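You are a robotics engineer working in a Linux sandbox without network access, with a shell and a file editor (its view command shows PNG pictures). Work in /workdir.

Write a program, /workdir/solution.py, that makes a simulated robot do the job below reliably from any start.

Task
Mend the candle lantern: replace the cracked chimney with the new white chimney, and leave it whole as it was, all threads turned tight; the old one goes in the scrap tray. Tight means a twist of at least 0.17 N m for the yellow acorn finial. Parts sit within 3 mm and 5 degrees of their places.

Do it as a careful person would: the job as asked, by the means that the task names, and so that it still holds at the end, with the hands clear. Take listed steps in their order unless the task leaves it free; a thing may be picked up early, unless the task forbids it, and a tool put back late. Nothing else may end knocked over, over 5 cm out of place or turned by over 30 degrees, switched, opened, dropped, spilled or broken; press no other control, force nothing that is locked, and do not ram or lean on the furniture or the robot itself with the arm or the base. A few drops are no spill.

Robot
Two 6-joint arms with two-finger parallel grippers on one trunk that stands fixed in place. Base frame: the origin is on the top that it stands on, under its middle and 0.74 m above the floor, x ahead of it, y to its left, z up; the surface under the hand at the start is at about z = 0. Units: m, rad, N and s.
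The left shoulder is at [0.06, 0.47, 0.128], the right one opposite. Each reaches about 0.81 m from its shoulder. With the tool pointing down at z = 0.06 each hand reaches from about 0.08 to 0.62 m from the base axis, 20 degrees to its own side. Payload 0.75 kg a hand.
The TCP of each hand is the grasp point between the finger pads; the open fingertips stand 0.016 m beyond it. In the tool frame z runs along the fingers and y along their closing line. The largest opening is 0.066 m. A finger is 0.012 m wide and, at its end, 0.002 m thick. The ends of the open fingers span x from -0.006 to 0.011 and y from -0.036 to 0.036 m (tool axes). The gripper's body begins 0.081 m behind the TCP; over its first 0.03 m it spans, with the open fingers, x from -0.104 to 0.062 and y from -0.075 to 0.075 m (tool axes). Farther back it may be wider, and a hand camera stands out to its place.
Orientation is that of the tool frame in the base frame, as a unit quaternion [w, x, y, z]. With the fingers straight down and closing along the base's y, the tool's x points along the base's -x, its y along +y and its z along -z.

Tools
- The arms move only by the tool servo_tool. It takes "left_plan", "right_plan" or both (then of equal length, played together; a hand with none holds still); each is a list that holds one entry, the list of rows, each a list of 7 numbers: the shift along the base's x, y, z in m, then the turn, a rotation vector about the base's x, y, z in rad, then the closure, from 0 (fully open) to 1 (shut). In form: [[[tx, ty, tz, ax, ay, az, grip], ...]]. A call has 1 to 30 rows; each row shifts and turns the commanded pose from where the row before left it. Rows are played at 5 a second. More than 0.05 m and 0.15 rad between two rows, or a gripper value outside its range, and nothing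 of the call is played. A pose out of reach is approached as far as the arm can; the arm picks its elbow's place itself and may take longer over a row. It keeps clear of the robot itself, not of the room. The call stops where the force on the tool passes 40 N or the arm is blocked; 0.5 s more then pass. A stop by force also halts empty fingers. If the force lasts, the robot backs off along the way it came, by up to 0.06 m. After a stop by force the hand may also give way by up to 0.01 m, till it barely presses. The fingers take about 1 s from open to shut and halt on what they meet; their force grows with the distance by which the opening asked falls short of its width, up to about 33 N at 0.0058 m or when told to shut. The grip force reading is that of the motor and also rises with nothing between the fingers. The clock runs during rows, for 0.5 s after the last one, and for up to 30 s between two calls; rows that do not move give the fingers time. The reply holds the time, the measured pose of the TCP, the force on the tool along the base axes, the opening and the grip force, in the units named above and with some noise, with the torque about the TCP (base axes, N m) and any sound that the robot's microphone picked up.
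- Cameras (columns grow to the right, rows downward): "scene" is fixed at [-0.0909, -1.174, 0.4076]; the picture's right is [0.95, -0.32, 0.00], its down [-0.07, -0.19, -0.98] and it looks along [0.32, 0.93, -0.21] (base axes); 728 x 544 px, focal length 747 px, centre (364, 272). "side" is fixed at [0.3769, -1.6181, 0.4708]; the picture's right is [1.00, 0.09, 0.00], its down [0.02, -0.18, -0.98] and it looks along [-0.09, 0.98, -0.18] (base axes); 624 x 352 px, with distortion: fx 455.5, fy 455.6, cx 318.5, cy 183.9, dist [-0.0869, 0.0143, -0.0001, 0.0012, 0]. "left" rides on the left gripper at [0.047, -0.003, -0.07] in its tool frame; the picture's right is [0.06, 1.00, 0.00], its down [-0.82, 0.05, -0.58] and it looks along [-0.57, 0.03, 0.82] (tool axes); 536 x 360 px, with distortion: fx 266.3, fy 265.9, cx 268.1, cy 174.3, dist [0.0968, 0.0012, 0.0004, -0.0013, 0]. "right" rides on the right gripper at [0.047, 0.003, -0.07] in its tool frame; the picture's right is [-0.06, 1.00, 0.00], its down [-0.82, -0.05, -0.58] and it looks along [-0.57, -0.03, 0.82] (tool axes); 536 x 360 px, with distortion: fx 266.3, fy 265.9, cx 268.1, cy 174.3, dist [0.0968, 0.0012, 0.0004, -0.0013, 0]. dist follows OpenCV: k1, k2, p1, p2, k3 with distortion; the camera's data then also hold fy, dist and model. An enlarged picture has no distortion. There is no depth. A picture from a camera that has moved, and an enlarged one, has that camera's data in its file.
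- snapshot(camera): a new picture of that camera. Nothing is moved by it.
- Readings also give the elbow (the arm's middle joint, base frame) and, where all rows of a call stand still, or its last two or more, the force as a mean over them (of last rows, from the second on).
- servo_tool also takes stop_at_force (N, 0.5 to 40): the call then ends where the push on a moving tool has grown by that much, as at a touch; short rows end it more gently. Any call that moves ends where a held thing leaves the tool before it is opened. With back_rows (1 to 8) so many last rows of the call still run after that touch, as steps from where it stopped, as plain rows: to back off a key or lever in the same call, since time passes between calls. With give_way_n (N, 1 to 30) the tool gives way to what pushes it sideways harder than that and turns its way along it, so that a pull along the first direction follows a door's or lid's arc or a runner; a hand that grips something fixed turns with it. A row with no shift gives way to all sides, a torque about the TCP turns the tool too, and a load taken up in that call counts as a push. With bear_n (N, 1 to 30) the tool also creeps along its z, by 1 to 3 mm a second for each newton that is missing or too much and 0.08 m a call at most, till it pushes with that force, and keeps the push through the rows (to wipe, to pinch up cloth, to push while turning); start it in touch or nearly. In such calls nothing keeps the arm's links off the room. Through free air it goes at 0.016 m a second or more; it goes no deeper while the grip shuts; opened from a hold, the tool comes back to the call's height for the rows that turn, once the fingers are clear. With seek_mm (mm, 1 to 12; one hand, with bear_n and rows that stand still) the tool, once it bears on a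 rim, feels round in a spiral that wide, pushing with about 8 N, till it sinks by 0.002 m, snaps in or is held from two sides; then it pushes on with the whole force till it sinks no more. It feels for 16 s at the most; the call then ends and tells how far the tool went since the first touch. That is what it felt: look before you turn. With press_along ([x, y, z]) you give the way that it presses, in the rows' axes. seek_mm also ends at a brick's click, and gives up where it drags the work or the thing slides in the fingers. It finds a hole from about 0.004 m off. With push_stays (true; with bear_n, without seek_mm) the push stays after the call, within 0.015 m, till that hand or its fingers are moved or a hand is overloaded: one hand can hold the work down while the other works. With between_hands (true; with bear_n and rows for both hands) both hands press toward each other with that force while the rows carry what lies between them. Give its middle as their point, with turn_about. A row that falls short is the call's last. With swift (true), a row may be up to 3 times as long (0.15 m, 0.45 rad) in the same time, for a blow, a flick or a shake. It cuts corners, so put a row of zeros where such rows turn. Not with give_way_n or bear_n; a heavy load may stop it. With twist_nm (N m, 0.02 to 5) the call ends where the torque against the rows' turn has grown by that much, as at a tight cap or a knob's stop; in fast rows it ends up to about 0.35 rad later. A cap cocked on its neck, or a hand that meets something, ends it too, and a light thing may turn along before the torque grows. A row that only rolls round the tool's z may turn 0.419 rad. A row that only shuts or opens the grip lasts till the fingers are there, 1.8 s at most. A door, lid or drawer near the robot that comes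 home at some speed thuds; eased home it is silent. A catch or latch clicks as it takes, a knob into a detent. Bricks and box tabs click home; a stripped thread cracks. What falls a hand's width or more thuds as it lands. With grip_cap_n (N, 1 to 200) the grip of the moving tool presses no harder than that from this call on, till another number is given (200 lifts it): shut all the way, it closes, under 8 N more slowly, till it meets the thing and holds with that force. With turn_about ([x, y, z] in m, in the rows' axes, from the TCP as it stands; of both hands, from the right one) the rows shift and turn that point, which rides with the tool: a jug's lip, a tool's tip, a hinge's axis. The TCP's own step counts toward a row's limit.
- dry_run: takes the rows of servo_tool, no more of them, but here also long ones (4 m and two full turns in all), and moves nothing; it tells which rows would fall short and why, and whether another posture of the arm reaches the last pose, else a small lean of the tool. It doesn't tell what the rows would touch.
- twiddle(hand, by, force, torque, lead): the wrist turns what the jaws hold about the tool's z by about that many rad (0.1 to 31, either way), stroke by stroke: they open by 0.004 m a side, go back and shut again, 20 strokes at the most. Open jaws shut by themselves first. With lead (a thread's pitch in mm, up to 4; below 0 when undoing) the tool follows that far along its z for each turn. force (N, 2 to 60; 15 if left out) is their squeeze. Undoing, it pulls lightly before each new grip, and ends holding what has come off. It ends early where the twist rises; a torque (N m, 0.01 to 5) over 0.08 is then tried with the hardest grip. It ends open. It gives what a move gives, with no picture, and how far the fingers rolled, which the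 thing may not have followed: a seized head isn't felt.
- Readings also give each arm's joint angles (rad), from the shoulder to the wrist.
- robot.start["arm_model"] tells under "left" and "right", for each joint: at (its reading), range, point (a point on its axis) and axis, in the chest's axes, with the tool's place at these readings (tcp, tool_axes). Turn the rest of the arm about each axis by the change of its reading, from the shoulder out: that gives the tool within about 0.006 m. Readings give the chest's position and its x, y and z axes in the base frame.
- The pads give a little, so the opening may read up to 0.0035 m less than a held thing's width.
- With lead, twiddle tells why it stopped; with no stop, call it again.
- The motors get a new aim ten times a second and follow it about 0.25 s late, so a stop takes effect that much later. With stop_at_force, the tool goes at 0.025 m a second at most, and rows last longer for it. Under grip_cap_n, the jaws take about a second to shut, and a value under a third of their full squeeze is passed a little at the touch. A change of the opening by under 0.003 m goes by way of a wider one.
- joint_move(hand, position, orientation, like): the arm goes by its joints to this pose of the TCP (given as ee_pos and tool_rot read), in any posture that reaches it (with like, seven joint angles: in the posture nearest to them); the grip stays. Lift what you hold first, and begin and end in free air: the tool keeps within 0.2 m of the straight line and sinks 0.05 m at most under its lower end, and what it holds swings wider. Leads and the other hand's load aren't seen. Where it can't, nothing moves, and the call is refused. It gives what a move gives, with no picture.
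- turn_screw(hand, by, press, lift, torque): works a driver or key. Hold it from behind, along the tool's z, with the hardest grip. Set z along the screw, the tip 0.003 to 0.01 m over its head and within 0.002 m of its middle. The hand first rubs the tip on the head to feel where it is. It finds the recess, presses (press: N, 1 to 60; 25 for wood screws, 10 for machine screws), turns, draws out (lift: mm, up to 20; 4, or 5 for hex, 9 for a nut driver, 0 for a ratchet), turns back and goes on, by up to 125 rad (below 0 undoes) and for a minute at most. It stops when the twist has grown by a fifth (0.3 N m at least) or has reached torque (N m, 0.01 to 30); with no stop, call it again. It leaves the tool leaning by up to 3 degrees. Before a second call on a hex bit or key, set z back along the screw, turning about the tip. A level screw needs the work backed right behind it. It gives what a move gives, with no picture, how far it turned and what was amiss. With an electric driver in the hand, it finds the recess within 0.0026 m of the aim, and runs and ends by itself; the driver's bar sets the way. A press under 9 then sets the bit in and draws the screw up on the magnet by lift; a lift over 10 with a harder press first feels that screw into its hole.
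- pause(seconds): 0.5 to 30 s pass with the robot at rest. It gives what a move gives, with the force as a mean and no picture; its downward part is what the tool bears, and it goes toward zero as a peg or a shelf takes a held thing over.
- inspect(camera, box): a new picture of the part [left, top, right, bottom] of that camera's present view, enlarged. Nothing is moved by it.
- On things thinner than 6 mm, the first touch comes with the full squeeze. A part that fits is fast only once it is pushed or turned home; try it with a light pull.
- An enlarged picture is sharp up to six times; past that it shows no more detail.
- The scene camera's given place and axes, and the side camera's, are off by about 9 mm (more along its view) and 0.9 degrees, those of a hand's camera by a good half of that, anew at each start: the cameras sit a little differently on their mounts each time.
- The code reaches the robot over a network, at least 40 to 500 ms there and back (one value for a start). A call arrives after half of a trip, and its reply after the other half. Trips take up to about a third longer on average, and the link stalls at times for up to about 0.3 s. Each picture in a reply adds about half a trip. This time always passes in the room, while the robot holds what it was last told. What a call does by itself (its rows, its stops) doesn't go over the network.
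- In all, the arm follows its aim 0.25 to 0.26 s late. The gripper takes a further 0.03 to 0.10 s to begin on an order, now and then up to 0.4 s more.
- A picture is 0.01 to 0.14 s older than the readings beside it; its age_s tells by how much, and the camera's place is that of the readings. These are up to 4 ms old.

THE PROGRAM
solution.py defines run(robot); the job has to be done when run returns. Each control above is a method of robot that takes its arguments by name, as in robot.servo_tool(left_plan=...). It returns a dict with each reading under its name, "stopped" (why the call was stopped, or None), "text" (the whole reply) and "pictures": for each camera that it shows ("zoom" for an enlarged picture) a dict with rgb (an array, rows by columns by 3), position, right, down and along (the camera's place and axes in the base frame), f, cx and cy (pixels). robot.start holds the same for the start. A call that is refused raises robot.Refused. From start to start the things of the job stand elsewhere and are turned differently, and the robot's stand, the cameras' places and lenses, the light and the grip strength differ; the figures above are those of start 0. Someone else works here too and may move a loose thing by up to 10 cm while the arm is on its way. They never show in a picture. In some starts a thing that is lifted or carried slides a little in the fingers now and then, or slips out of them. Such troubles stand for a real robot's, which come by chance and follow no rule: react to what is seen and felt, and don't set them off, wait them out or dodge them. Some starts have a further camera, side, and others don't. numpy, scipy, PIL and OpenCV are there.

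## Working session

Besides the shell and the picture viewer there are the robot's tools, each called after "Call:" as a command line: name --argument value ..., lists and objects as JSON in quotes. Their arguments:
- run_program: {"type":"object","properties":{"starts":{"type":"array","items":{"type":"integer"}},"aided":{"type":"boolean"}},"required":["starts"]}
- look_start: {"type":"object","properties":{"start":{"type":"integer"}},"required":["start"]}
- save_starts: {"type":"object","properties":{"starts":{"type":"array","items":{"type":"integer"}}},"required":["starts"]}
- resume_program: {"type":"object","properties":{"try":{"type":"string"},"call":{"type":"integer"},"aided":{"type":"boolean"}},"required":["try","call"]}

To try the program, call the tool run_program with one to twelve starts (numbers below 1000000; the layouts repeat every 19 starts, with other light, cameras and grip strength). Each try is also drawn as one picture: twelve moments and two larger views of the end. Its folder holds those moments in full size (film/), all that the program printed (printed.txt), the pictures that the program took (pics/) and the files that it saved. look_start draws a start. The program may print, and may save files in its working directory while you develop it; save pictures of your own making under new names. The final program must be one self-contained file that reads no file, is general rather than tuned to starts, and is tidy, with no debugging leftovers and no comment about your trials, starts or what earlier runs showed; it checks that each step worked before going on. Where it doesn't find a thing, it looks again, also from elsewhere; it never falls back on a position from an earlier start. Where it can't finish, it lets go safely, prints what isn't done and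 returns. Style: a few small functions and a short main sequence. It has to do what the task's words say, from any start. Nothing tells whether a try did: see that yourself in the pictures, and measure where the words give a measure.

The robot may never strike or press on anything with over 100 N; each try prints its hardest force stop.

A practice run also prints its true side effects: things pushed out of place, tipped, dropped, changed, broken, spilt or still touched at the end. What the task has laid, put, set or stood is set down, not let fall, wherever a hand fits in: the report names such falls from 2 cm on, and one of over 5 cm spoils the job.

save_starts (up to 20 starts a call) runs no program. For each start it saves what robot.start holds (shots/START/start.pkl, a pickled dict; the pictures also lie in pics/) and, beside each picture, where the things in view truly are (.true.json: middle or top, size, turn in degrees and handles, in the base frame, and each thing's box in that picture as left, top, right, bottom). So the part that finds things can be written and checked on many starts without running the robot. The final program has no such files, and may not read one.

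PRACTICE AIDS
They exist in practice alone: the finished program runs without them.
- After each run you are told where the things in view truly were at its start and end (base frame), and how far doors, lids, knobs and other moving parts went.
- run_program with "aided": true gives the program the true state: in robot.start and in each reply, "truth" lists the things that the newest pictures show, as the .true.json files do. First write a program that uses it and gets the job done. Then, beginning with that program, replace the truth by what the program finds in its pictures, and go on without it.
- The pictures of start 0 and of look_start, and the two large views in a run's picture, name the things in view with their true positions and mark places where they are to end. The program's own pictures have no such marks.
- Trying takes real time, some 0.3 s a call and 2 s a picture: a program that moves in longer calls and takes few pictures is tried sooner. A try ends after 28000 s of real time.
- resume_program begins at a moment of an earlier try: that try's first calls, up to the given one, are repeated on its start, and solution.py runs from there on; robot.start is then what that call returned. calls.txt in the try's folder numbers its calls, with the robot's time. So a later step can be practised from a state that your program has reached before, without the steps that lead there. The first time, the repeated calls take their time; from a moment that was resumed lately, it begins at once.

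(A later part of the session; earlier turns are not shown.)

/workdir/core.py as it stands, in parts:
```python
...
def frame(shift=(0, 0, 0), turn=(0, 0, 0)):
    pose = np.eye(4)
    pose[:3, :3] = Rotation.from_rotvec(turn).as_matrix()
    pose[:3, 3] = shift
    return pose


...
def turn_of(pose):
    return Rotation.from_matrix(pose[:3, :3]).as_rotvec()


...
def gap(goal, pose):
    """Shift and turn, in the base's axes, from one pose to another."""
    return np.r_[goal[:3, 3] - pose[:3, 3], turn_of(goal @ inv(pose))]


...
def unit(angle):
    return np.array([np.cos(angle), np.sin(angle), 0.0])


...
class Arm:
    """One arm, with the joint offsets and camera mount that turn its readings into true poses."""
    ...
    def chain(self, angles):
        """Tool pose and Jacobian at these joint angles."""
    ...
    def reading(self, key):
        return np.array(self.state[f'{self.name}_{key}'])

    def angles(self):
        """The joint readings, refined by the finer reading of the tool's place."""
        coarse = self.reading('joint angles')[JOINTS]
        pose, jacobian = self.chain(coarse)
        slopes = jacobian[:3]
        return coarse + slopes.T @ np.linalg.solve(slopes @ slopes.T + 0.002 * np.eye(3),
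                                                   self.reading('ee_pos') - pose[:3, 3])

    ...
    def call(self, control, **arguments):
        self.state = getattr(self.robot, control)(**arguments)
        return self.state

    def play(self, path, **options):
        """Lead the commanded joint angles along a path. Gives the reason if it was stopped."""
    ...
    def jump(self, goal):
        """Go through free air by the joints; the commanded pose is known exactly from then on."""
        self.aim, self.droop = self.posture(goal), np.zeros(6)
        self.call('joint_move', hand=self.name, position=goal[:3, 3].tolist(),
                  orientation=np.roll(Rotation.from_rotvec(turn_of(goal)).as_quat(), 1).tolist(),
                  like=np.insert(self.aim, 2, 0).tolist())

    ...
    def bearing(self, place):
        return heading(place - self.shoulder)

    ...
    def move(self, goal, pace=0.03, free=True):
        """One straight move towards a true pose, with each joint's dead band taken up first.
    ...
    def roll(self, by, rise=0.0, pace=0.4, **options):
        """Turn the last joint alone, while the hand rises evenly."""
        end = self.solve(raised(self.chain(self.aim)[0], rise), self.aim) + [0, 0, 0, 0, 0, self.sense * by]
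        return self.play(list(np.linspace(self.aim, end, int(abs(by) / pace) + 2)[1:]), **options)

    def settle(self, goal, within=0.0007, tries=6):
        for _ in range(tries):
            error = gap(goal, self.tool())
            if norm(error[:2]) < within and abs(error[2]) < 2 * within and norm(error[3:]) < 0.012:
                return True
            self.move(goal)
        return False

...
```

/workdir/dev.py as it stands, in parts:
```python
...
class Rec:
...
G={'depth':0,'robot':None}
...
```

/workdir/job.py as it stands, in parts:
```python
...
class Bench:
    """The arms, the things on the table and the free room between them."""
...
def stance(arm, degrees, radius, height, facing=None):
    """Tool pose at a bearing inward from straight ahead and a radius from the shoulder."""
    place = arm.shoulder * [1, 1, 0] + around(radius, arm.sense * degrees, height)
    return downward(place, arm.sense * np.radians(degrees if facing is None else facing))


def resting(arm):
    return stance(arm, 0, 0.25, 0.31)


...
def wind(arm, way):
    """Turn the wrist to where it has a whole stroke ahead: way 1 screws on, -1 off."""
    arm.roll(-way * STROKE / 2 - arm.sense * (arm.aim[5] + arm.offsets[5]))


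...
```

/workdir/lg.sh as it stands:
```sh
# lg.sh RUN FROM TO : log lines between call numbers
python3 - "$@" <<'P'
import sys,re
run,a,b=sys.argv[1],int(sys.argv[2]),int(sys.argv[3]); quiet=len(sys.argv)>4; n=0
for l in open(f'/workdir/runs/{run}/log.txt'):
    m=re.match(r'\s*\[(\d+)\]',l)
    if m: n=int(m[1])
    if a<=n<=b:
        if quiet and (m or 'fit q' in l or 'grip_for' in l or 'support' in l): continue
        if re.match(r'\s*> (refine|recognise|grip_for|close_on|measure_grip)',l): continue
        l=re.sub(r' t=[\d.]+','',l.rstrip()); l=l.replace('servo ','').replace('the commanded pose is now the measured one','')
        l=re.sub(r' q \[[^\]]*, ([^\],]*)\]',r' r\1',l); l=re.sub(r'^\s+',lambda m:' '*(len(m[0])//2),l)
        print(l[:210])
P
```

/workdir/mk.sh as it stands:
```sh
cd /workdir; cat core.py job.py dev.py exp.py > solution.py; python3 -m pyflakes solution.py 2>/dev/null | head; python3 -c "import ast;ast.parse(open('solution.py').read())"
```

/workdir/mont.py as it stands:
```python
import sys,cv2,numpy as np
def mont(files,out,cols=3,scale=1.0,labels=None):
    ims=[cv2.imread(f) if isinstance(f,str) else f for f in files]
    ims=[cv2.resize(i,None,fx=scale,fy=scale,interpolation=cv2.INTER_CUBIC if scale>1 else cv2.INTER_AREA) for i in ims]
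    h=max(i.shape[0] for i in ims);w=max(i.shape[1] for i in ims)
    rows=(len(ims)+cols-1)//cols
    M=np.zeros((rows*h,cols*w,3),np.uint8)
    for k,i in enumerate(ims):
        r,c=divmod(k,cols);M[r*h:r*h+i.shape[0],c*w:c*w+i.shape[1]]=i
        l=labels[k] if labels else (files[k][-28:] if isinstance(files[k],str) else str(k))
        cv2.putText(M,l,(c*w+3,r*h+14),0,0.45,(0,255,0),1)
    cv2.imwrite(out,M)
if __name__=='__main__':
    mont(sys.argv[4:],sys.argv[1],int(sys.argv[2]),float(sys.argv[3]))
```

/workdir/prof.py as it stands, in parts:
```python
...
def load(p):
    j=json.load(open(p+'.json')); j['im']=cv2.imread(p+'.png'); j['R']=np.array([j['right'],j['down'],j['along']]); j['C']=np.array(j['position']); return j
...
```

Call:
run_program --starts '[15,8]' --aided true

```text
start 15: the program ran to its end; ended at 869 s after 436 calls; force stops 0; side effects: none; picture: runs/030_start15/film.png
truly, at the start (base frame, m): black candle lantern middle [0.155, 0.0, 0.084], turned -88.0 degrees; white chimney middle [0.143, -0.165, 0.062], turned -74.0 degrees; round lantern roof middle [0.155, 0.0, 0.189], turned -88.0 degrees; yellow acorn finial middle [0.217, 0.002, 0.175], turned -88.0 degrees; yellow acorn finial middle [0.123, 0.052, 0.175], turned -88.0 degrees; yellow acorn finial middle [0.126, -0.055, 0.175], turned -88.0 degrees; cracked chimney middle [0.155, 0.0, 0.086], turned -88.0 degrees; scrap tray top [0.275, -0.29, 0.004], turned -90.0 degrees; finished sample sheep middle [0.515, 0.42, 0.097], turned -102.0 degrees; woolly sheep body middle [0.355, 0.595, 0.03], turned -90.0 degrees; black dowel leg middle [0.251, 0.564, 0.048], turned -90.0 degrees; red drilled plinth middle [0.285, 0.4, 0.02], turned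 -90.0 degrees; scrap tray middle [0.275, -0.29, 0.015], turned -90.0 degrees; black dowel leg middle [0.251, 0.616, 0.048], turned -90.0 degrees; black dowel leg middle [0.199, 0.564, 0.048], turned -90.0 degrees; leaflet middle [0.512, -0.055, 0.133], turned -103.0 degrees
truly, at the end (base frame, m): black candle lantern middle [0.16, 0.036, 0.084], turned -81.0 degrees; white chimney middle [0.143, -0.165, 0.062], turned -74.0 degrees; round lantern roof middle [0.16, 0.036, 0.189], turned -81.0 degrees; yellow acorn finial middle [0.221, 0.046, 0.175], turned 71.0 degrees; yellow acorn finial middle [0.121, 0.084, 0.175], turned 62.0 degrees; yellow acorn finial middle [0.138, -0.022, 0.175], turned -81.0 degrees; cracked chimney middle [0.16, 0.036, 0.086], turned -81.0 degrees; scrap tray top [0.275, -0.29, 0.004], turned -90.0 degrees; black dowel leg middle [0.251, 0.564, 0.048], turned -90.0 degrees; black dowel leg middle [0.199, 0.564, 0.048], turned -90.0 degrees; red drilled plinth middle [0.285, 0.4, 0.02], turned -90.0 degrees; black dowel leg middle [0.251, 0.616, 0.048], turned -90.0 degrees; woolly sheep body middle [0.355, 0.595, 0.03], turned -90.0 degrees; black dowel leg middle [0.199, 0.616, 0.048], turned -90.0 degrees; finished sample sheep middle [0.515, 0.42, 0.097], turned -102.0 degrees; scrap tray middle [0.275, -0.29, 0.015], turned -90.0 degrees
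comes off early? False

start 8: the program ran to its end; ended at 690 s after 345 calls; force stops 0; side effects: finial is still touched; picture: runs/030_start8/film.png
truly, at the start (base frame, m): black candle lantern middle [0.287, 0.051, 0.084], turned -91.0 degrees; white chimney middle [0.244, -0.145, 0.062], turned 176.0 degrees; round lantern roof middle [0.287, 0.051, 0.189], turned -91.0 degrees; yellow acorn finial middle [0.349, 0.05, 0.175], turned -91.0 degrees; yellow acorn finial middle [0.256, 0.105, 0.175], turned -91.0 degrees; yellow acorn finial middle [0.255, -0.002, 0.175], turned -91.0 degrees; cracked chimney middle [0.287, 0.051, 0.086], turned -91.0 degrees; scrap tray top [0.275, -0.29, 0.004], turned -90.0 degrees; wooden crow middle [0.3, 0.224, 0.041], turned -90.0 degrees; black sheep head middle [0.21, 0.242, 0.041], turned -90.0 degrees; leaflet middle [0.546, -0.166, 0.133], turned -99.0 degrees; scrap tray middle [0.275, -0.29, 0.015], turned -90.0 degrees; red drilled plinth middle [0.285, 0.4, 0.02], turned -90.0 degrees
truly, at the end (base frame, m): black candle lantern middle [0.3, 0.099, 0.084], turned -110.0 degrees; white chimney middle [0.244, -0.145, 0.062], turned 176.0 degrees; round lantern roof middle [0.3, 0.099, 0.189], turned -110.0 degrees; yellow acorn finial middle [0.358, 0.078, 0.175], turned 30.0 degrees; yellow acorn finial middle [0.146, -0.032, 0.269], turned -155.0 degrees; yellow acorn finial middle [0.253, 0.06, 0.175], turned -110.0 degrees; cracked chimney middle [0.3, 0.1, 0.086], turned -110.0 degrees; scrap tray top [0.275, -0.29, 0.004], turned -90.0 degrees; black sheep head middle [0.21, 0.242, 0.041], turned -90.0 degrees; scrap tray middle [0.275, -0.29, 0.015], turned -90.0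 degrees; wooden crow middle [0.3, 0.224, 0.041], turned -90.0 degrees; leaflet middle [0.546, -0.166, 0.133], turned -99.0 degrees
comes off early? False
.t)
                     ~~~~~~~~~~~~~~~~~^^^^^
           ~~~~~~~~~~~~^^
Refused: row 1 steps farther than a row can; nothing moved
```

```bash
cd /workdir && sh lg.sh 030_start15 70 440 q | cut -c1-150 | grep -v -E "> regrip|settle True|< regrip|> locate|> approach|> lower" | sed 's/tilt\[[^]]*\]//; s/  */ /g' | head -90; grep -A7 "> comes_off" runs/030_start15/log.txt | head -8 | cut -c1-150
```

```text
 < refine p[222.9 3.5 165.1] yaw-170.9 TRUE [0.218, 0.003] z0.163 tilt0 yaw-173.0
 < refine p[222.7 4.9 166.2] yaw160.9 TRUE [0.217, 0.005] z0.165 tilt0 yaw160.0
> comes_off left finial n=84
< comes_off False
> unscrew finial n=91
 > go_to_finial finial n=91
 < recognise True p[167.4 3.2 0.6] yaw-84.4 TRUE [0.163, 0.003] z0.0 tilt0 yaw-85.0
 < refine p[229.1 8.8 167.5] yaw-84.2 TRUE [0.225, 0.008] z0.166 tilt0 yaw137.0
 < go_to_finial left
 < refine p[229.7 8.4 167.2] yaw-84.2 TRUE [0.225, 0.008] z0.166 tilt0 yaw137.0
 < refine p[229.7 9.9 168.9] yaw-112.6 TRUE [0.225, 0.01] z0.167 tilt0 yaw109.0
 > comes_off left finial n=117
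 < comes_off True
 > park left n=119
 > set_down left p[ 40. 172. 0.] yaw29.6 n=119
 < measure_grip 0.0011 held p[ 41.5 175.7 37.6] yaw29.8 intool p[ 0.4 0. -21.4] tilt[0.9 0. ] yaw123.4 TRUE [0.038, 0.178] z0.0
 < lower -0.0004
> screw_on finial n=135
 > start_thread finial n=135
 > pick left finial n=135
 < recognise True p[ 38.4 172.8 -1.1] yaw29.2 TRUE [0.036, 0.175] z0.0 tilt0 yaw-110.0
 < refine p[ 39.9 172.2 -0.1] yaw-108.5 TRUE [0.036, 0.175] z0.0 tilt0 yaw-110.0
 < measure_grip -0.0002 held p[ 39.8 169.4 244. ] yaw-108.5 intool p[ 0.6 -0.1 -22.3] tilt[0.7 0.3] yaw-14.6 TRUE [0.037, 0.171] z
 < pick -0.0002
 < recognise True p[167.2 4.1 0.4] yaw-83.5 TRUE [0.163, 0.004] z0.0 tilt0 yaw-85.0
 > sight_stud left [228.8 11.1 161.6] 1.6819 n=156
 < measure_grip 0.0006 held p[226.7 29. 182.7] yaw81.7 intool p[ 0.6 -0.1 -22.9] tilt[1.7 0.9] yaw-14.6 TRUE [0.222, 0.028] z0.1
 < sight_stud [230.1 9.3 161.6]
 < lower 0.0062
 < start_thread left
 < refine p[233.3 8.1 168. ] yaw110.3 TRUE [0.228, 0.008] z0.166 tilt0 yaw109.0
 < refine p[233.5 11.2 166.9] yaw138.5 TRUE [0.229, 0.01] z0.165 tilt0 yaw138.0
 < refine p[233.6 12.9 165.6] yaw166.2 TRUE [0.229, 0.013] z0.164 tilt0 yaw168.0
 < refine p[233.4 14.9 164. ] yaw-166.0 TRUE [0.229, 0.015] z0.163 tilt0 yaw-161.0
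 < refine p[232.8 18.8 163.3] yaw-137.5 TRUE [0.228, 0.019] z0.162 tilt0 yaw-131.0
 < refine p[231.8 22.7 161.9] yaw-109.3 TRUE [0.227, 0.022] z0.161 tilt0 yaw-101.0
 > tighten left finial n=220
 < refine p[232.6 21.3 161.3] yaw59.1 TRUE [0.228, 0.021] z0.16 tilt0 yaw71.0
 settle False 6 [ 1.2 -3.1 -0.3 -15.5 -6.3 -0.1]
> unscrew finial n=237
 > go_to_finial finial n=237
 < recognise True p[170. 17.5 0.4] yaw-83.1 TRUE [0.166, 0.017] z0.0 tilt0 yaw-84.0
 < refine p[133.4 66.6 161.1] yaw-83.1 TRUE [0.129, 0.067] z0.16 tilt0 yaw-84.0
 < go_to_finial left
 < refine p[133.6 65.8 160.7] yaw-83.4 TRUE [0.129, 0.067] z0.16 tilt0 yaw-84.0
 < refine p[133.4 65.4 162.2] yaw-111.1 TRUE [0.129, 0.066] z0.161 tilt0 yaw-110.0
 < refine p[132. 64.5 163. ] yaw-139.2 TRUE [0.128, 0.065] z0.162 tilt0 yaw-140.0
 < refine p[131.2 63.8 164.4] yaw-167.5 TRUE [0.127, 0.065] z0.163 tilt0 yaw-170.0
 < refine p[130.5 64.2 165.1] yaw164.0 TRUE [0.126, 0.065] z0.165 tilt0 yaw160.0
 < refine p[129.7 65.5 166.3] yaw135.6 TRUE [0.126, 0.066] z0.166 tilt0 yaw130.0
 < refine p[127.6 66.7 167.5] yaw106.8 TRUE [0.124, 0.068] z0.167 tilt0 yaw100.0
 > comes_off left finial n=306
 < comes_off True
 > park left n=308
 > set_down left p[ 36. 188. 0.] yaw-101.1 n=308
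 < measure_grip 0.0014 held p[ 36. 196.4 40.7] yaw-101.8 intool p[ 0.2 0.1 -24. ] tilt[-0.1 -0.5] yaw-6.2 TRUE [0.033, 0.199] z
 settle False 6 [ -0.3 -3.9 0.3 -19.1 1.7 0.3]
 < lower -0.0015
> screw_on finial n=328
 > start_thread finial n=328
 > pick left finial n=328
 < recognise True p[ 34.6 198. -2.1] yaw-101.0 TRUE [0.033, 0.2] z0.0 tilt0 yaw-109.0
 < refine p[ 36. 197.1 -0.5] yaw-96.8 TRUE [0.033, 0.2] z0.0 tilt0 yaw-109.0
 settle False 6 [ -0.3 -4.6 0.4 -25.3 5. 1.6]
 settle False 6 [ 0. -4.7 0.8 -26.1 2.1 3.5]
 < measure_grip -0.0005 held p[ 36.4 199.8 249.9] yaw-96.5 intool p[ 5.1 0.1 -20.4] tilt[-1. -0.1] yaw-1.1 TRUE [0.034, 0.202] z
 < pick -0.0005
 < recognise True p[164.4 20.9 0.4] yaw-81.7 TRUE [0.16, 0.02] z0.0 tilt0 yaw-82.0
 > sight_stud left [126. 69.5 160.7] 1.4927 n=359
 < measure_grip 0.0016 held p[128.4 87.5 180. ] yaw84.7 intool p[ 4.3 -0.1 -22.1] tilt[1. 0.8] yaw-1.1 TRUE [0.124, 0.089] z0.17
 < sight_stud [126.9 67.6 160.7]
 < lower 0.0078
 < start_thread left
 < refine p[124.7 65.9 167.1] yaw112.5 TRUE [0.12, 0.067] z0.166 tilt0 yaw119.0
 < refine p[123.5 69. 165.7] yaw140.4 TRUE [0.119, 0.07] z0.165 tilt0 yaw150.0
 < refine p[122.6 70.8 164.7] yaw169.0 TRUE [0.118, 0.072] z0.164 tilt0 yaw-176.0
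 < refine p[121.7 73.1 163.6] yaw-162.7 TRUE [0.118, 0.074] z0.163 tilt0 yaw-144.0
 < refine p[122.3 76.6 162.7] yaw-135.4 TRUE [0.118, 0.078] z0.162 tilt0 yaw-114.0
 < refine p[122.4 80.4 161.5] yaw-107.5 TRUE [0.119, 0.082] z0.161 tilt0 yaw-84.0
 > tighten left finial n=419
 < refine p[124.7 83.5 160.8] yaw27.5 TRUE [0.121, 0.084] z0.16 tilt0 yaw67.0
> comes_off  left finial t=201.4 n=84
        [85] servo l t=203.8  p [0.2177, 0.0043, 0.1943] q [0.955, 1.702, 2.85] F [-3.2, 10.9, -10.9] Tz -0.05 w 0.0239 33.2  
        fit q=0.76 p[222.3   5.4 167.4] tilt[-3.  -0.3] yaw-85.5 pic 86
        fit q=0.76 p[222.4   5.5 167.4] tilt[-3.  -0.3] yaw-85.4 pic 86
        fit q=0.76 p[222.4   5.5 167.4] tilt[-3.  -0.3] yaw-85.5 pic 86
        [87] servo l t=207.3  p [0.2255, 0.0065, 0.1882] q [1.0, 1.655, 2.85] F [4.3, -10.1, 4.1] Tz -0.01 w 0.0234 33.0  
< comes_off False
        [88] servo l t=208.3  p [0.2255, 0.0064, 0.1882] q [1.002, 1.653, 2.845] F [3.3, -8.3, 6.6] Tz 0.0 w 0.0234 32.8  
```

```bash
cd /workdir && sh lg.sh 030_start8 30 440 q | cut -c1-150 | grep -v -E "> regrip|settle True|< regrip|> locate|> approach|> lower" | sed 's/tilt\[[^]]*\]//; s/  */ /g' | grep -v -E "File|\^\^|return|try:" | head -75; tail -4 runs/030_start8/plays.txt
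```

```text
 > calibrate n=37
 > find_offsets p[280.8 65.7 4.9] yaw-99.1 n=37
 < find_offsets (p[289. 47.6 0. ] yaw-91.2, 3.6400)
 > chart n=37
 > tray_pose True n=37
 < tray_pose p[ 276. -292. 0.] yaw90.0
> draw_near n=37
> go_to_finial finial n=37
 < recognise True p[287.7 47.8 -0.3] yaw-91.2 TRUE [0.287, 0.051] z0.0 tilt0 yaw-91.0
 < refine p[350.3 47.4 159.7] yaw-90.9 TRUE [0.349, 0.05] z0.16 tilt0 yaw-91.0
< go_to_finial left
 < refine p[350.6 46.5 159.9] yaw-90.7 TRUE [0.349, 0.05] z0.16 tilt0 yaw-91.0
 < refine p[351. 48.9 160.7] yaw-118.6 TRUE [0.349, 0.052] z0.161 tilt0 yaw-117.0
 < refine p[351.2 50.5 162.5] yaw-146.8 TRUE [0.349, 0.054] z0.162 tilt0 yaw-145.0
 < refine p[351.2 52.5 163.7] yaw-175.1 TRUE [0.349, 0.056] z0.163 tilt0 yaw-174.0
 < refine p[351.3 52.8 164.9] yaw156.3 TRUE [0.349, 0.056] z0.165 tilt0 yaw157.0
> comes_off left finial n=85
< comes_off False
> unscrew finial n=92
 > go_to_finial finial n=92
 < recognise True p[296.5 54.5 -0.3] yaw-86.1 TRUE [0.295, 0.057] z0.0 tilt0 yaw-86.0
 < refine p[358.7 58.9 165.1] yaw-86.1 TRUE [0.357, 0.062] z0.166 tilt0 yaw128.0
 < go_to_finial left
 < refine p[359. 58.3 166.2] yaw-85.9 TRUE [0.357, 0.062] z0.166 tilt0 yaw128.0
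 < refine p[359.3 58.2 166.9] yaw-114.1 TRUE [0.357, 0.062] z0.167 tilt0 yaw99.0
 > comes_off left finial n=121
 < comes_off True
 > park left n=123
 > set_down left p[120. 172. 0.] yaw27.4 n=123
 < measure_grip 0.0013 held p[117.9 177.1 37. ] yaw27.1 intool p[ 0.6 -0.1 -23.3] tilt[0.2 0.6] yaw106.0 TRUE [0.116, 0.178] z0.0
 < lower -0.0003
> screw_on finial n=139
 > start_thread finial n=139
 > pick left finial n=139
 < recognise True p[120.5 172.8 -0.6] yaw27.2 TRUE [0.118, 0.176] z0.0 tilt0 yaw-121.0
 < refine p[120.4 174. -0.6] yaw-109.9 TRUE [0.118, 0.176] z0.0 tilt0 yaw-121.0
 < measure_grip -0.0007 held p[119.9 172.4 246.6] yaw-110.1 intool p[ -0.4 -0. -21.1] tilt[1. 0.5] yaw-31.9 TRUE [0.116, 0.174] z
 < pick -0.0007
 < recognise True p[296.3 54.6 -0.5] yaw-86.1 TRUE [0.295, 0.057] z0.0 tilt0 yaw-86.0
 > sight_stud left [358.2 58.9 159.9] 1.9570 n=162
 < measure_grip -0.0006 held p[351.2 75.3 182.7] yaw80.3 intool p[ -1. 0.2 -20.6] tilt[2.2 0. ] yaw-31.9 TRUE [0.349, 0.078] z0.
 < sight_stud [359.5 57.9 159.9]
 settle False 6 [ 0.2 -0.3 -3.2 -0.6 2.1 -0.2]
 < lower 0.0065
 < start_thread left
 < refine p[359.5 60.5 166.7] yaw109.2 TRUE [0.358, 0.064] z0.166 tilt0 yaw97.0
 < refine p[360.4 61.6 165.2] yaw138.2 TRUE [0.359, 0.066] z0.165 tilt0 yaw126.0
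 < refine p[362.9 62. 164.3] yaw166.9 TRUE [0.361, 0.066] z0.164 tilt0 yaw155.0
 < refine p[363.1 62.1 162.9] yaw-164.2 TRUE [0.361, 0.066] z0.163 tilt0 yaw-175.0
 < refine p[363.3 62.3 161.8] yaw-136.0 TRUE [0.361, 0.066] z0.162 tilt0 yaw-145.0
 < refine p[363.3 62.6 160.6] yaw-107.9 TRUE [0.361, 0.066] z0.161 tilt0 yaw-115.0
 > tighten left finial n=232
 < refine p[362.5 59.4 160.2] yaw62.9 TRUE [0.361, 0.063] z0.16 tilt0 yaw59.0
 settle False 6 [ 0.8 -1.5 -5.6 -5. -3.1 -0.9]
 < refine p[357.2 61.6 160.1] yaw35.4 TRUE [0.355, 0.066] z0.16 tilt0 yaw42.0
 settle False 6 [ 0.5 -2.6 -3.6 -8.3 -5.4 0.3]
> unscrew finial n=262
 > go_to_finial finial n=262
 < recognise True p[296.8 89.3 -0.3] yaw-115.0 TRUE [0.295, 0.092] z0.0 tilt0 yaw-115.0
 < refine p[291.3 152.1 160.6] yaw-114.6 TRUE [0.289, 0.154] z0.16 tilt0 yaw-114.0
 < go_to_finial left
 < refine p[291.5 150.9 160.4] yaw-114.6 TRUE [0.289, 0.154] z0.16 tilt0 yaw-114.0
 < refine p[291.7 153.6 160.9] yaw-142.7 TRUE [0.289, 0.156] z0.161 tilt0 yaw-143.0
 < refine p[293.5 154.2 162.2] yaw-170.8 TRUE [0.29, 0.157] z0.162 tilt0 yaw-172.0
 settle False 6 [ 0.1 -0.2 -0.3 -1.5 1.7 -5.2]
 < refine p[292.7 154.7 163.5] yaw160.8 TRUE [0.29, 0.157] z0.163 tilt0 yaw158.0
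 < refine p[293.2 155.7 164.5] yaw133.1 TRUE [0.29, 0.158] z0.165 tilt0 yaw127.0
 < refine p[293.2 156.4 165.5] yaw105.1 TRUE [0.29, 0.159] z0.166 tilt0 yaw97.0
 < refine p[293. 157. 166.7] yaw77.3 TRUE [0.29, 0.16] z0.167 tilt0 yaw68.0
 > comes_off left finial n=337
 < comes_off True
 > park left n=339
 > set_down left p[148. -36. 0.] yaw-143.6 n=339
 < measure_grip 0.0011 held p[147. -34.8 253.5] yaw-144.0 intool p[ 1.5 0. -22.4] tilt[-1.1 -0.1] yaw-63.4 TRUE [0.146, -0.032]
Traceback (most recent call last):
340 1 1 0.90687 0.11019 1.31177 0.03692 1.73374 2.70815 0.90837 0.10175 1.30648 0.0332 1.74115 2.717 -0.00319 -0.00067 0.0078 0.01203 -0.01299 -0.03 0.23207 0.83438 2.51747 0.07564 1.27818 0.0241
342 1 1 1.38702 0.61713 0.52689 0.00835 1.93594 -0.1608 1.3828 0.72231 0.31135 0.01559 2.07851 -0.15 -0.0015 -0.00156 0.01129 0.00356 -0.01042 -0.01185 0.03431 -1.04883 -0.86037 -0.02735 -0.51158 0.03129
343 1 1 1.39072 0.51486 1.27341 -0.00049 1.28558 -0.1515 1.38272 0.72807 0.25764 0.01925 2.11127 -0.15 0.00221 -0.09 0.06 -0.00524 -0.05 -0.0078 -0.09819 -0.07255 0.43921 -0.07702 0.84475 0.02466
344 1 1 1.39072 0.51486 1.27341 -0.00049 1.28558 -0.1515 1.38272 0.72807 0.25764 0.01925 2.11127 -0.15 0.00599 -0.09 0.06 -0.01774 -0.05 -0.0045 -0.09819 -0.07255 0.43921 -0.07702 0.84475 0.02466
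```

```bash
cd /workdir && sh lg.sh 030_start15 217 232 | cut -c1-250 | grep -v "fit q"; python3 - <<'P'
import numpy as np
np.set_printoptions(precision=0,suppress=True,linewidth=220)
a=np.loadtxt('runs/030_start15/plays.txt')
for r in a[(a[:,0]>=214)&(a[:,0]<=240)]: print(int(r[0]),'aim-q',(r[3:9]-r[9:15])*1e3,'droop',r[15:21]*1e3)
P
grep -A1 -E "\[(341|342|343)\]" runs/030_start8/log.txt | cut -c1-300
```

```text
    [217] l  p [0.2284, 0.0207, 0.1828] r2.873 F [5.2, -12.4, 1.0] Tz 0.0 w 0.0235 33.1
 < regrip 0.0003
    [218] l  p [0.2284, 0.0207, 0.1828] r2.873 F [2.2, -4.6, 1.3] Tz -0.02 w 0.0233 33.2
    [219] l {'twist_nm': 0.1} p [0.2285, 0.0219, 0.1821] r-0.11 F [2.3, -7.3, 1.9] Tz 0.13 w 0.0233 32.9
    [220] l {'twist_nm': 0.1} p [0.2281, 0.0216, 0.1821] r-0.471 F [-1.3, 4.2, -0.6] Tz -0.22 w 0.0233 33.4 STOP stopped in row 4 (left hand): the torque grew by the amount asked; 
 > tighten left finial n=220
  > regrip left finial 1 n=220
    [221] l  p [0.229, 0.0198, 0.182] r-0.464 F [3.6, -8.7, 2.4] Tz -0.2 w 0.0233 33.4
    [222] l  p [0.2292, 0.0192, 0.1826] r-0.45 F [2.7, -8.7, 0.8] Tz 0.01 w 0.0365 0.1
    [223] l  p [0.2289, 0.0213, 0.1919] r2.894 F [-0.4, 3.5, -1.1] Tz -0.01 w 0.0365 0.2
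   < refine  p[232.6  21.3 161.3] tilt[-0. -0.] yaw59.1 TRUE [0.228, 0.021] z0.16 tilt0 yaw71.0
    [225] l  p [0.2304, 0.0177, 0.1867] r2.89 F [0.2, -0.4, 2.1] Tz -0.01 w 0.0365 0.2
    [226] l  p [0.2294, 0.0182, 0.1802] r2.88 F [4.8, -8.8, 1.4] Tz 0.0 w 0.0365 0.1
    [227] l  p [0.2288, 0.0203, 0.1803] r2.878 F [2.9, -7.8, 0.6] Tz -0.01 w 0.0365 0.0
    [228] l  p [0.2279, 0.0218, 0.1805] r2.869 F [3.4, -11.5, 2.1] Tz 0.01 w 0.0365 0.0
    [229] l  p [0.2276, 0.0232, 0.1805] r2.869 F [1.4, -4.6, 0.7] Tz 0.01 w 0.0365 0.0
    [230] l  p [0.2279, 0.0224, 0.1806] r2.869 F [3.4, -7.2, 2.1] Tz -0.01 w 0.0365 0.1
   settle False 6 [  1.2  -3.1  -0.3 -15.5  -6.3  -0.1]
    [231] l  p [0.2288, 0.0226, 0.1806] r2.869 F [0.1, -1.5, 0.5] Tz 0.03 w 0.024 32.7
  < regrip -0.0003
    [232] l  p [0.2288, 0.0239, 0.1806] r2.873 F [2.6, -6.7, 1.5] Tz 0.03 w 0.024 32.7
214 aim-q [ -3. -16.   4.   2. -22.  -5.] droop [ -2. -17.  -3.   1. -10.  -3.]
216 aim-q [ -5. -34.  20.   5. -30. -11.] droop [ -2. -17.  -3.   1. -10.  -3.]
217 aim-q [ -2. -30.  14.   0. -24.  -9.] droop [ -3. -21.   7.   2. -20.  -6.]
218 aim-q [ -3. -22.  16.   2. -26.  -6.] droop [ -3. -21.   7.   2. -20.  -6.]
220 aim-q [0. 0. 0. 0. 0. 0.] droop [ -3. -21.   7.   2. -20.  -6.]
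221 aim-q [ -2. -21.   6.   2.  -8. -13.] droop [ -3. -21.   7.   2. -20.  -6.]
222 aim-q [ -2. -19.   5.   2.  -5. -27.] droop [ -3. -21.   7.   2. -20.  -6.]
223 aim-q [ -1. -33.  58.  -0. -67. -24.] droop [ -3. -21.   7.   2. -20.  -6.]
225 aim-q [  4. -30.  65.  -7. -67. -30.] droop [ -3. -21.   7.   2. -20.  -6.]
226 aim-q [  4. -55.  64.  -8. -67. -33.] droop [  0. -33.  38.  -3. -46. -19.]
227 aim-q [  1. -57.  66.  -2. -69. -37.] droop [  1. -40.  50.  -5. -50. -25.]
228 aim-q [ -2. -55.  64.   0. -69. -33.] droop [ -0. -44.  56.  -2. -50. -30.]
229 aim-q [ -0. -50.  65.  -2. -75. -30.] droop [ -0. -45.  57.  -2. -50. -30.]
230 aim-q [  0. -48.  64.  -3. -71. -30.] droop [ -0. -45.  58.  -2. -50. -30.]
231 aim-q [  1. -48.  64.  -0. -70. -30.] droop [  0. -45.  59.  -2. -50. -30.]
232 aim-q [  1. -38.  67.  -3. -59. -34.] droop [  0. -45.  59.  -2. -50. -30.]
233 aim-q [0. 0. 0. 0. 0. 0.] droop [  0. -45.  59.  -2. -50. -30.]
234 aim-q [  1. -14.  10.  -3.  -1. -28.] droop [  0. -45.  59.  -2. -50. -30.]
235 aim-q [  2. -13.   1.  -3.   1.  -3.] droop [  0. -45.  59.  -2. -50. -30.]
236 aim-q [  1. -10.  -5.  -2.   0.  -2.] droop [  0. -45.  59.  -2. -50. -30.]
237 aim-q [-0.  4.  2.  3.  0. -7.] droop [  1. -20.   1.  -2.  -3.  -0.]
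238 aim-q [ 0.  4.  2.  1.  0. -7.] droop [ -1.  -6.   8.   3.  -3. -10.]
240 aim-q [  8. -54.  67.  -9. -65.   0.] droop [ -1.  -6.   8.   3.  -3. -10.]
        [341] servo l t=685.5  p [0.1848, 0.0197, 0.2682] q [0.834, 1.866, 0.553] F [-2.8, 11.7, -6.9] Tz -0.01 w 0.0235 32.8  
        [342] servo l t=688.7  p [0.152, -0.0282, 0.2676] q [0.312, 2.079, -0.15] F [0.5, -3.4, 3.4] Tz 0.03 w 0.0235 33.0  
        [343] servo l t=689.6  p [0.1508, -0.0248, 0.2785] q [0.258, 2.112, -0.15] F [-0.8, 5.1, -1.8] Tz 0.03 w 0.0235 32.3  
      > measure_grip left t=689.6 n=343
```

```bash
cd /workdir && cat > t36.py <<'P'
exec(open('off.py').read())
np.set_printoptions(precision=0,suppress=True,linewidth=220)
class R: start=pickle.load(open('shots/15/start.pkl','rb'))
arm=Arm(R,'left')
a=np.loadtxt('runs/030_start15/plays.txt'); a=a[a[:,1]==1]
for n in (42,47,51,99,104,150,158,212,216,218,220,221,222,223,228,232,233,234,235,236,237,238,240,242,244,248,250,254,256,310,312,320,330,356,358,416,419,420,424,428,430,432,434,436):
    for r in a[a[:,0]==n]:
        g=gap(arm.chain(r[3:9])[0],arm.chain(r[9:15])[0])*1e3; b=arm.bearing(arm.chain(r[9:15])[0][:3,3]); Rz=frame(turn=[0,0,-b])[:3,:3]
        print(n,'roll %.2f'%r[14],'pos',Rz@g[:3],'rot',Rz@g[3:])
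P
python3 t36.py; grep STOP runs/030_start15/log.txt | cut -c1-330 | head -2
```

```text
42 roll -0.02 pos [-0. -1. 15.] rot [ -0. -35.  -3.]
47 roll -2.93 pos [ 3. -2.  3.] rot [ -5. -18.  -5.]
51 roll -2.93 pos [ 2. -2.  8.] rot [ -2. -35.  -4.]
99 roll -0.03 pos [-1. -0. 12.] rot [  2. -36.  -1.]
150 roll -0.03 pos [4. 1. 1.] rot [  1. -13.   3.]
212 roll -2.92 pos [3. 1. 9.] rot [ -1. -38.  -4.]
216 roll 2.88 pos [ 0.  1. 11.] rot [ -5. -44.  -8.]
218 roll 2.87 pos [1. 1. 6.] rot [ -2. -31.  -4.]
220 roll -0.47 pos [0. 0. 0.] rot [ 0. -0.  0.]
221 roll -0.46 pos [-1.  1.  8.] rot [ -2. -23. -11.]
222 roll -0.45 pos [-1.  1.  8.] rot [ -1. -18. -25.]
223 roll 2.89 pos [ 1.  0. -2.] rot [  0. -42. -26.]
228 roll 2.87 pos [-2.  1.  7.] rot [ -1. -58. -34.]
232 roll 2.87 pos [-4.  0. -2.] rot [  2. -28. -37.]
233 roll 2.57 pos [0. 0. 0.] rot [-0.  0. -0.]
234 roll 2.57 pos [-3.  0.  4.] rot [  4.  -4. -29.]
235 roll 2.55 pos [-1. -0.  6.] rot [  3. -12.  -5.]
236 roll 2.52 pos [-0. -0.  6.] rot [  1. -15.  -3.]
237 roll 2.55 pos [ 0. -1. -2.] rot [-3.  6. -8.]
238 roll 2.55 pos [ 0. -0. -2.] rot [-1.  6. -8.]
240 roll -0.04 pos [-4. -2.  3.] rot [  9. -52.  -9.]
242 roll -0.03 pos [-3. -1.  2.] rot [ 15. -49.  -7.]
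248 roll -0.03 pos [ 3. -1. -5.] rot [ 13. -40.  -3.]
250 roll -2.91 pos [-1. -1.  1.] rot [-17. -15.  -9.]
254 roll -2.93 pos [ 2. -0. -4.] rot [-21.  -3.  -1.]
256 roll -2.94 pos [ -0.  -1. -10.] rot [-15.  12.   1.]
312 roll -0.04 pos [  1.  -2. -11.] rot [  8. -23.  -1.]
320 roll -0.05 pos [  1.  -1. -12.] rot [ 10. -24.  -3.]
330 roll -0.03 pos [-1. -2. -9.] rot [ 12. -35.  -2.]
358 roll -0.03 pos [-2. -3. -3.] rot [ 15. -49.  -7.]
416 roll 2.87 pos [-1. -3. -3.] rot [-11. -12.   1.]
419 roll -1.04 pos [0. 0. 0.] rot [ 0. -0.  0.]
420 roll -1.04 pos [ 0. -3. -4.] rot [-8.  0. -5.]
424 roll 2.88 pos [-2.  2.  4.] rot [ 15. -47. -16.]
428 roll 2.86 pos [ -1.  -0. -10.] rot [ 10. -14. -11.]
430 roll 2.70 pos [-0. -0.  1.] rot [  4. -10. -14.]
432 roll 2.70 pos [-1. -0.  8.] rot [  6. -20.  -8.]
434 roll 2.70 pos [-1. -0. -0.] rot [ 2.  3. -7.]
436 roll -0.03 pos [ 0.  1. -4.] rot [  8. -34.  -9.]
        [220] servo l t=473.4 {'twist_nm': 0.1} p [0.2281, 0.0216, 0.1821] q [1.126, 1.587, -0.471] F [-1.3, 4.2, -0.6] Tz -0.22 w 0.0233 33.4 STOP stopped in row 4 (left hand): the torque grew by the amount asked; the commanded pose is now the measured one 
        [233] servo l t=497.0 {'twist_nm': 0.23} p [0.2294, 0.0256, 0.1804] q [1.127, 1.602, 2.573] F [-0.4, 2.9, 0.0] Tz -0.03 w 0.0235 33.3 STOP stopped in row 19 (left hand): the torque grew by the amount asked; the commanded pose is now the measured one 
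```

```bash
cd /workdir && cp exp.py exp_threads.py && cat > exp.py <<'P'
def run(robot):
    robot=G['robot']=Rec(robot); b=Bench(robot); arm=b.arms[0]
    def trail(tag): 
        g=gap(arm.chain(arm.aim)[0],arm.chain(arm.angles())[0])*1e3; print(tag,'t',robot.t,'roll %.2f'%arm.angles()[5],'p',arm.reading('ee_pos'),'trail',g.round(0))
    def sync():
        arm.aim=arm.angles()+arm.droop; goal=arm.chain(arm.aim)[0]
        arm.call('joint_move', hand=arm.name, position=goal[:3, 3].tolist(),orientation=np.roll(Rotation.from_rotvec(turn_of(goal)).as_quat(), 1).tolist(),like=np.insert(arm.aim, 2, 0).tolist())
    arm.jump(resting(arm)); g=stance(arm,40,.40,.27); arm.move(g); arm.settle(g); trail('start')
    wind(arm,1); trail('wound'); wind(arm,-1); trail('wound'); arm.roll(2.9); trail('mid')
    print(arm.roll(1,0,.1,twist_nm=.02)); print(arm.state['text'][:300]); trail('stop'); arm.play([arm.aim]*3); trail('still')
    wind(arm,1); trail('wound'); arm.roll(2.9); trail('mid'); wind(arm,1); trail('wound')
    sync(); trail('sync'); print(arm.state['text'][:200]); arm.roll(2.9); trail('mid'); sync(); trail('sync')
    g=stance(arm,40,.5,.25); arm.move(g); arm.settle(g); trail('far'); d=unit(arm.bearing(g[:3,3]))*.02
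    r=arm.call('servo_tool',left_plan=[[[*d,0,0,0,0]]*5+[[*-d,0,0,0,0]]*5]); print(r['stopped'],r['text'][:420]); trail('out and back')
    r=arm.call('servo_tool',left_plan=[[[*d,0,0,0,0]]*5]); print(r['stopped'],r['text'][:420]); trail('out')
    r=arm.call('servo_tool',left_plan=[[[*-d,0,0,0,0]]*5]); print(r['stopped'],r['text'][:220]); trail('back')
P
sh mk.sh
```

```text
(no output)
```

Call:
run_program --starts '[15]' --aided true

```text
start 15: the program ran to its end; ended at 47 s after 24 calls; force stops 0; side effects: none; picture: runs/031_start15/film.png
truly, at the start (base frame, m): black candle lantern middle [0.155, 0.0, 0.084], turned -88.0 degrees; white chimney middle [0.143, -0.165, 0.062], turned -74.0 degrees; round lantern roof middle [0.155, 0.0, 0.189], turned -88.0 degrees; yellow acorn finial middle [0.217, 0.002, 0.175], turned -88.0 degrees; yellow acorn finial middle [0.123, 0.052, 0.175], turned -88.0 degrees; yellow acorn finial middle [0.126, -0.055, 0.175], turned -88.0 degrees; cracked chimney middle [0.155, 0.0, 0.086], turned -88.0 degrees; scrap tray top [0.275, -0.29, 0.004], turned -90.0 degrees; finished sample sheep middle [0.515, 0.42, 0.097], turned -102.0 degrees; woolly sheep body middle [0.355, 0.595, 0.03], turned -90.0 degrees; black dowel leg middle [0.251, 0.564, 0.048], turned -90.0 degrees; red drilled plinth middle [0.285, 0.4, 0.02], turned -90.0 degrees; scrap tray middle [0.275, -0.29, 0.015], turned -90.0 degrees; black dowel leg middle [0.251, 0.616, 0.048], turned -90.0 degrees; black dowel leg middle [0.199, 0.564, 0.048], turned -90.0 degrees; leaflet middle [0.512, -0.055, 0.133], turned -103.0 degrees
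truly, at the end (base frame, m): black candle lantern middle [0.155, 0.0, 0.084], turned -88.0 degrees; white chimney middle [0.143, -0.165, 0.062], turned -74.0 degrees; round lantern roof middle [0.155, 0.0, 0.189], turned -88.0 degrees; yellow acorn finial middle [0.217, 0.002, 0.175], turned -88.0 degrees; yellow acorn finial middle [0.123, 0.052, 0.175], turned -88.0 degrees; yellow acorn finial middle [0.126, -0.055, 0.175], turned -88.0 degrees; cracked chimney middle [0.155, 0.0, 0.086], turned -88.0 degrees; scrap tray top [0.275, -0.29, 0.004], turned -90.0 degrees; wooden crow middle [0.3, 0.224, 0.041], turned -90.0 degrees; black sheep head middle [0.21, 0.242, 0.041], turned -90.0 degrees; scrap tray middle [0.275, -0.29, 0.015], turned -90.0 degrees; red drilled plinth middle [0.285, 0.4, 0.02], turned -90.0 degrees; finished sample sheep middle [0.515, 0.42, 0.097], turned -102.0 degrees; leaflet middle [0.512, -0.055, 0.133], turned -103.0 degrees; black dowel leg middle [0.251, 0.564, 0.048], turned -90.0 degrees
: [-0.3, -0.9, -0.1]
left_mean force: [0.38, -0.44, 0.0]
left_wrist_torque: [-0.01, -0.13, 0.0]
left_grip_width: 0.0659
left_grip_force: 0.1
left_joint angles: [0.7, 0.154, 0.0, 1.237, -
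stop t 24.9 roll -3.05 p [0.3662 0.2129 0.2695] trail [ -0.   0.   7. -14. -16.  -4.]
still t 26.1 roll -3.05 p [0.3662 0.213  0.2695] trail [ -0.  -0.   7. -14. -17.  -4.]
wound t 29.7 roll 2.90 p [0.3659 0.2134 0.2694] trail [  0.  -0.   7. -17. -17.   1.]
mid t 31.9 roll 0.01 p [0.3658 0.213  0.2696] trail [  0.  -0.   7. -15. -18. -10.]
wound t 34.1 roll 2.90 p [0.3657 0.213  0.2691] trail [  0.  -0.   8. -14. -18.   4.]
sync t 35.0 roll 2.90 p [0.3658 0.213  0.2692] trail [ -1.   1.   9. -16. -19.  -3.]
clock: 35.0
left_ee_pos: [0.3658, 0.213, 0.2692]
left_tool_rot: [-0.002, 0.891, -0.455, 0.0]
left_contact_force: [3.3, -2.3, 2.9]
left_wrist_torque: [0.06, 0.22, -0.02]
left_grip_width: 0.0659
left_gr
mid t 37.2 roll -0.00 p [0.3656 0.2131 0.2694] trail [ -0.   0.   9. -16. -21.  -5.]
sync t 38.0 roll -0.01 p [0.3656 0.2131 0.2694] trail [ -1.   1.   9. -16. -20.   0.]
far t 43.3 roll -0.00 p [0.4434 0.1481 0.251 ] trail [ -4.   2.  13. -20. -24.  -1.]
None clock: 44.3
left_ee_pos: [0.4516, 0.1409, 0.2568]
left_tool_rot: [0.009, 0.343, 0.939, -0.002]
left_contact_force: [0.3, -0.9, 0.9]
left_wrist_torque: [0.07, 0.1, -0.02]
left_grip_width: 0.0659
left_grip_force: 0.1
left_joint angles: [0.7, 0.745, 0.0, 0.309, -0.002, 2.07, -0.002]
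left_elbow: [0.248, 0.3097, 0.3064]
left hand out of reach, approached as far as the arm can: row 1 (row 1: the arm is stretched; short by 
out and back t 44.3 roll -0.00 p [0.4516 0.1409 0.2568] trail [-12.   9.   7.  -9. -10.  -0.]
None clock: 45.1
left_ee_pos: [0.4518, 0.1407, 0.2562]
left_tool_rot: [0.008, 0.343, 0.939, -0.002]
left_contact_force: [-3.8, 4.1, -1.6]
left_wrist_torque: [-0.04, -0.03, -0.06]
left_grip_width: 0.0659
left_grip_force: 0.1
left_joint angles: [0.7, 0.745, 0.0, 0.311, -0.002, 2.068, -0.002]
left_elbow: [0.248, 0.3097, 0.3064]
left hand out of reach, approached as far as the arm can: row 1 (row 1: the arm is stretched; shor
out t 45.1 roll -0.00 p [0.4518 0.1407 0.2562] trail [-12.   9.   7. -10. -11.  -0.]
None clock: 46.7
left_ee_pos: [0.3772, 0.2027, 0.2522]
left_tool_rot: [0.003, 0.342, 0.94, 0.0]
left_contact_force: [7.7, -5.6, 3.4]
left_wrist_torque: [0.03, 0.16, 0.0]
left_grip_width: 0.0659
left_grip_force: 0.0
left_joint
back t 46.7 roll 0.00 p [0.3772 0.2027 0.2522] trail [ 63. -53.  11. -18. -20.  -2.]
```

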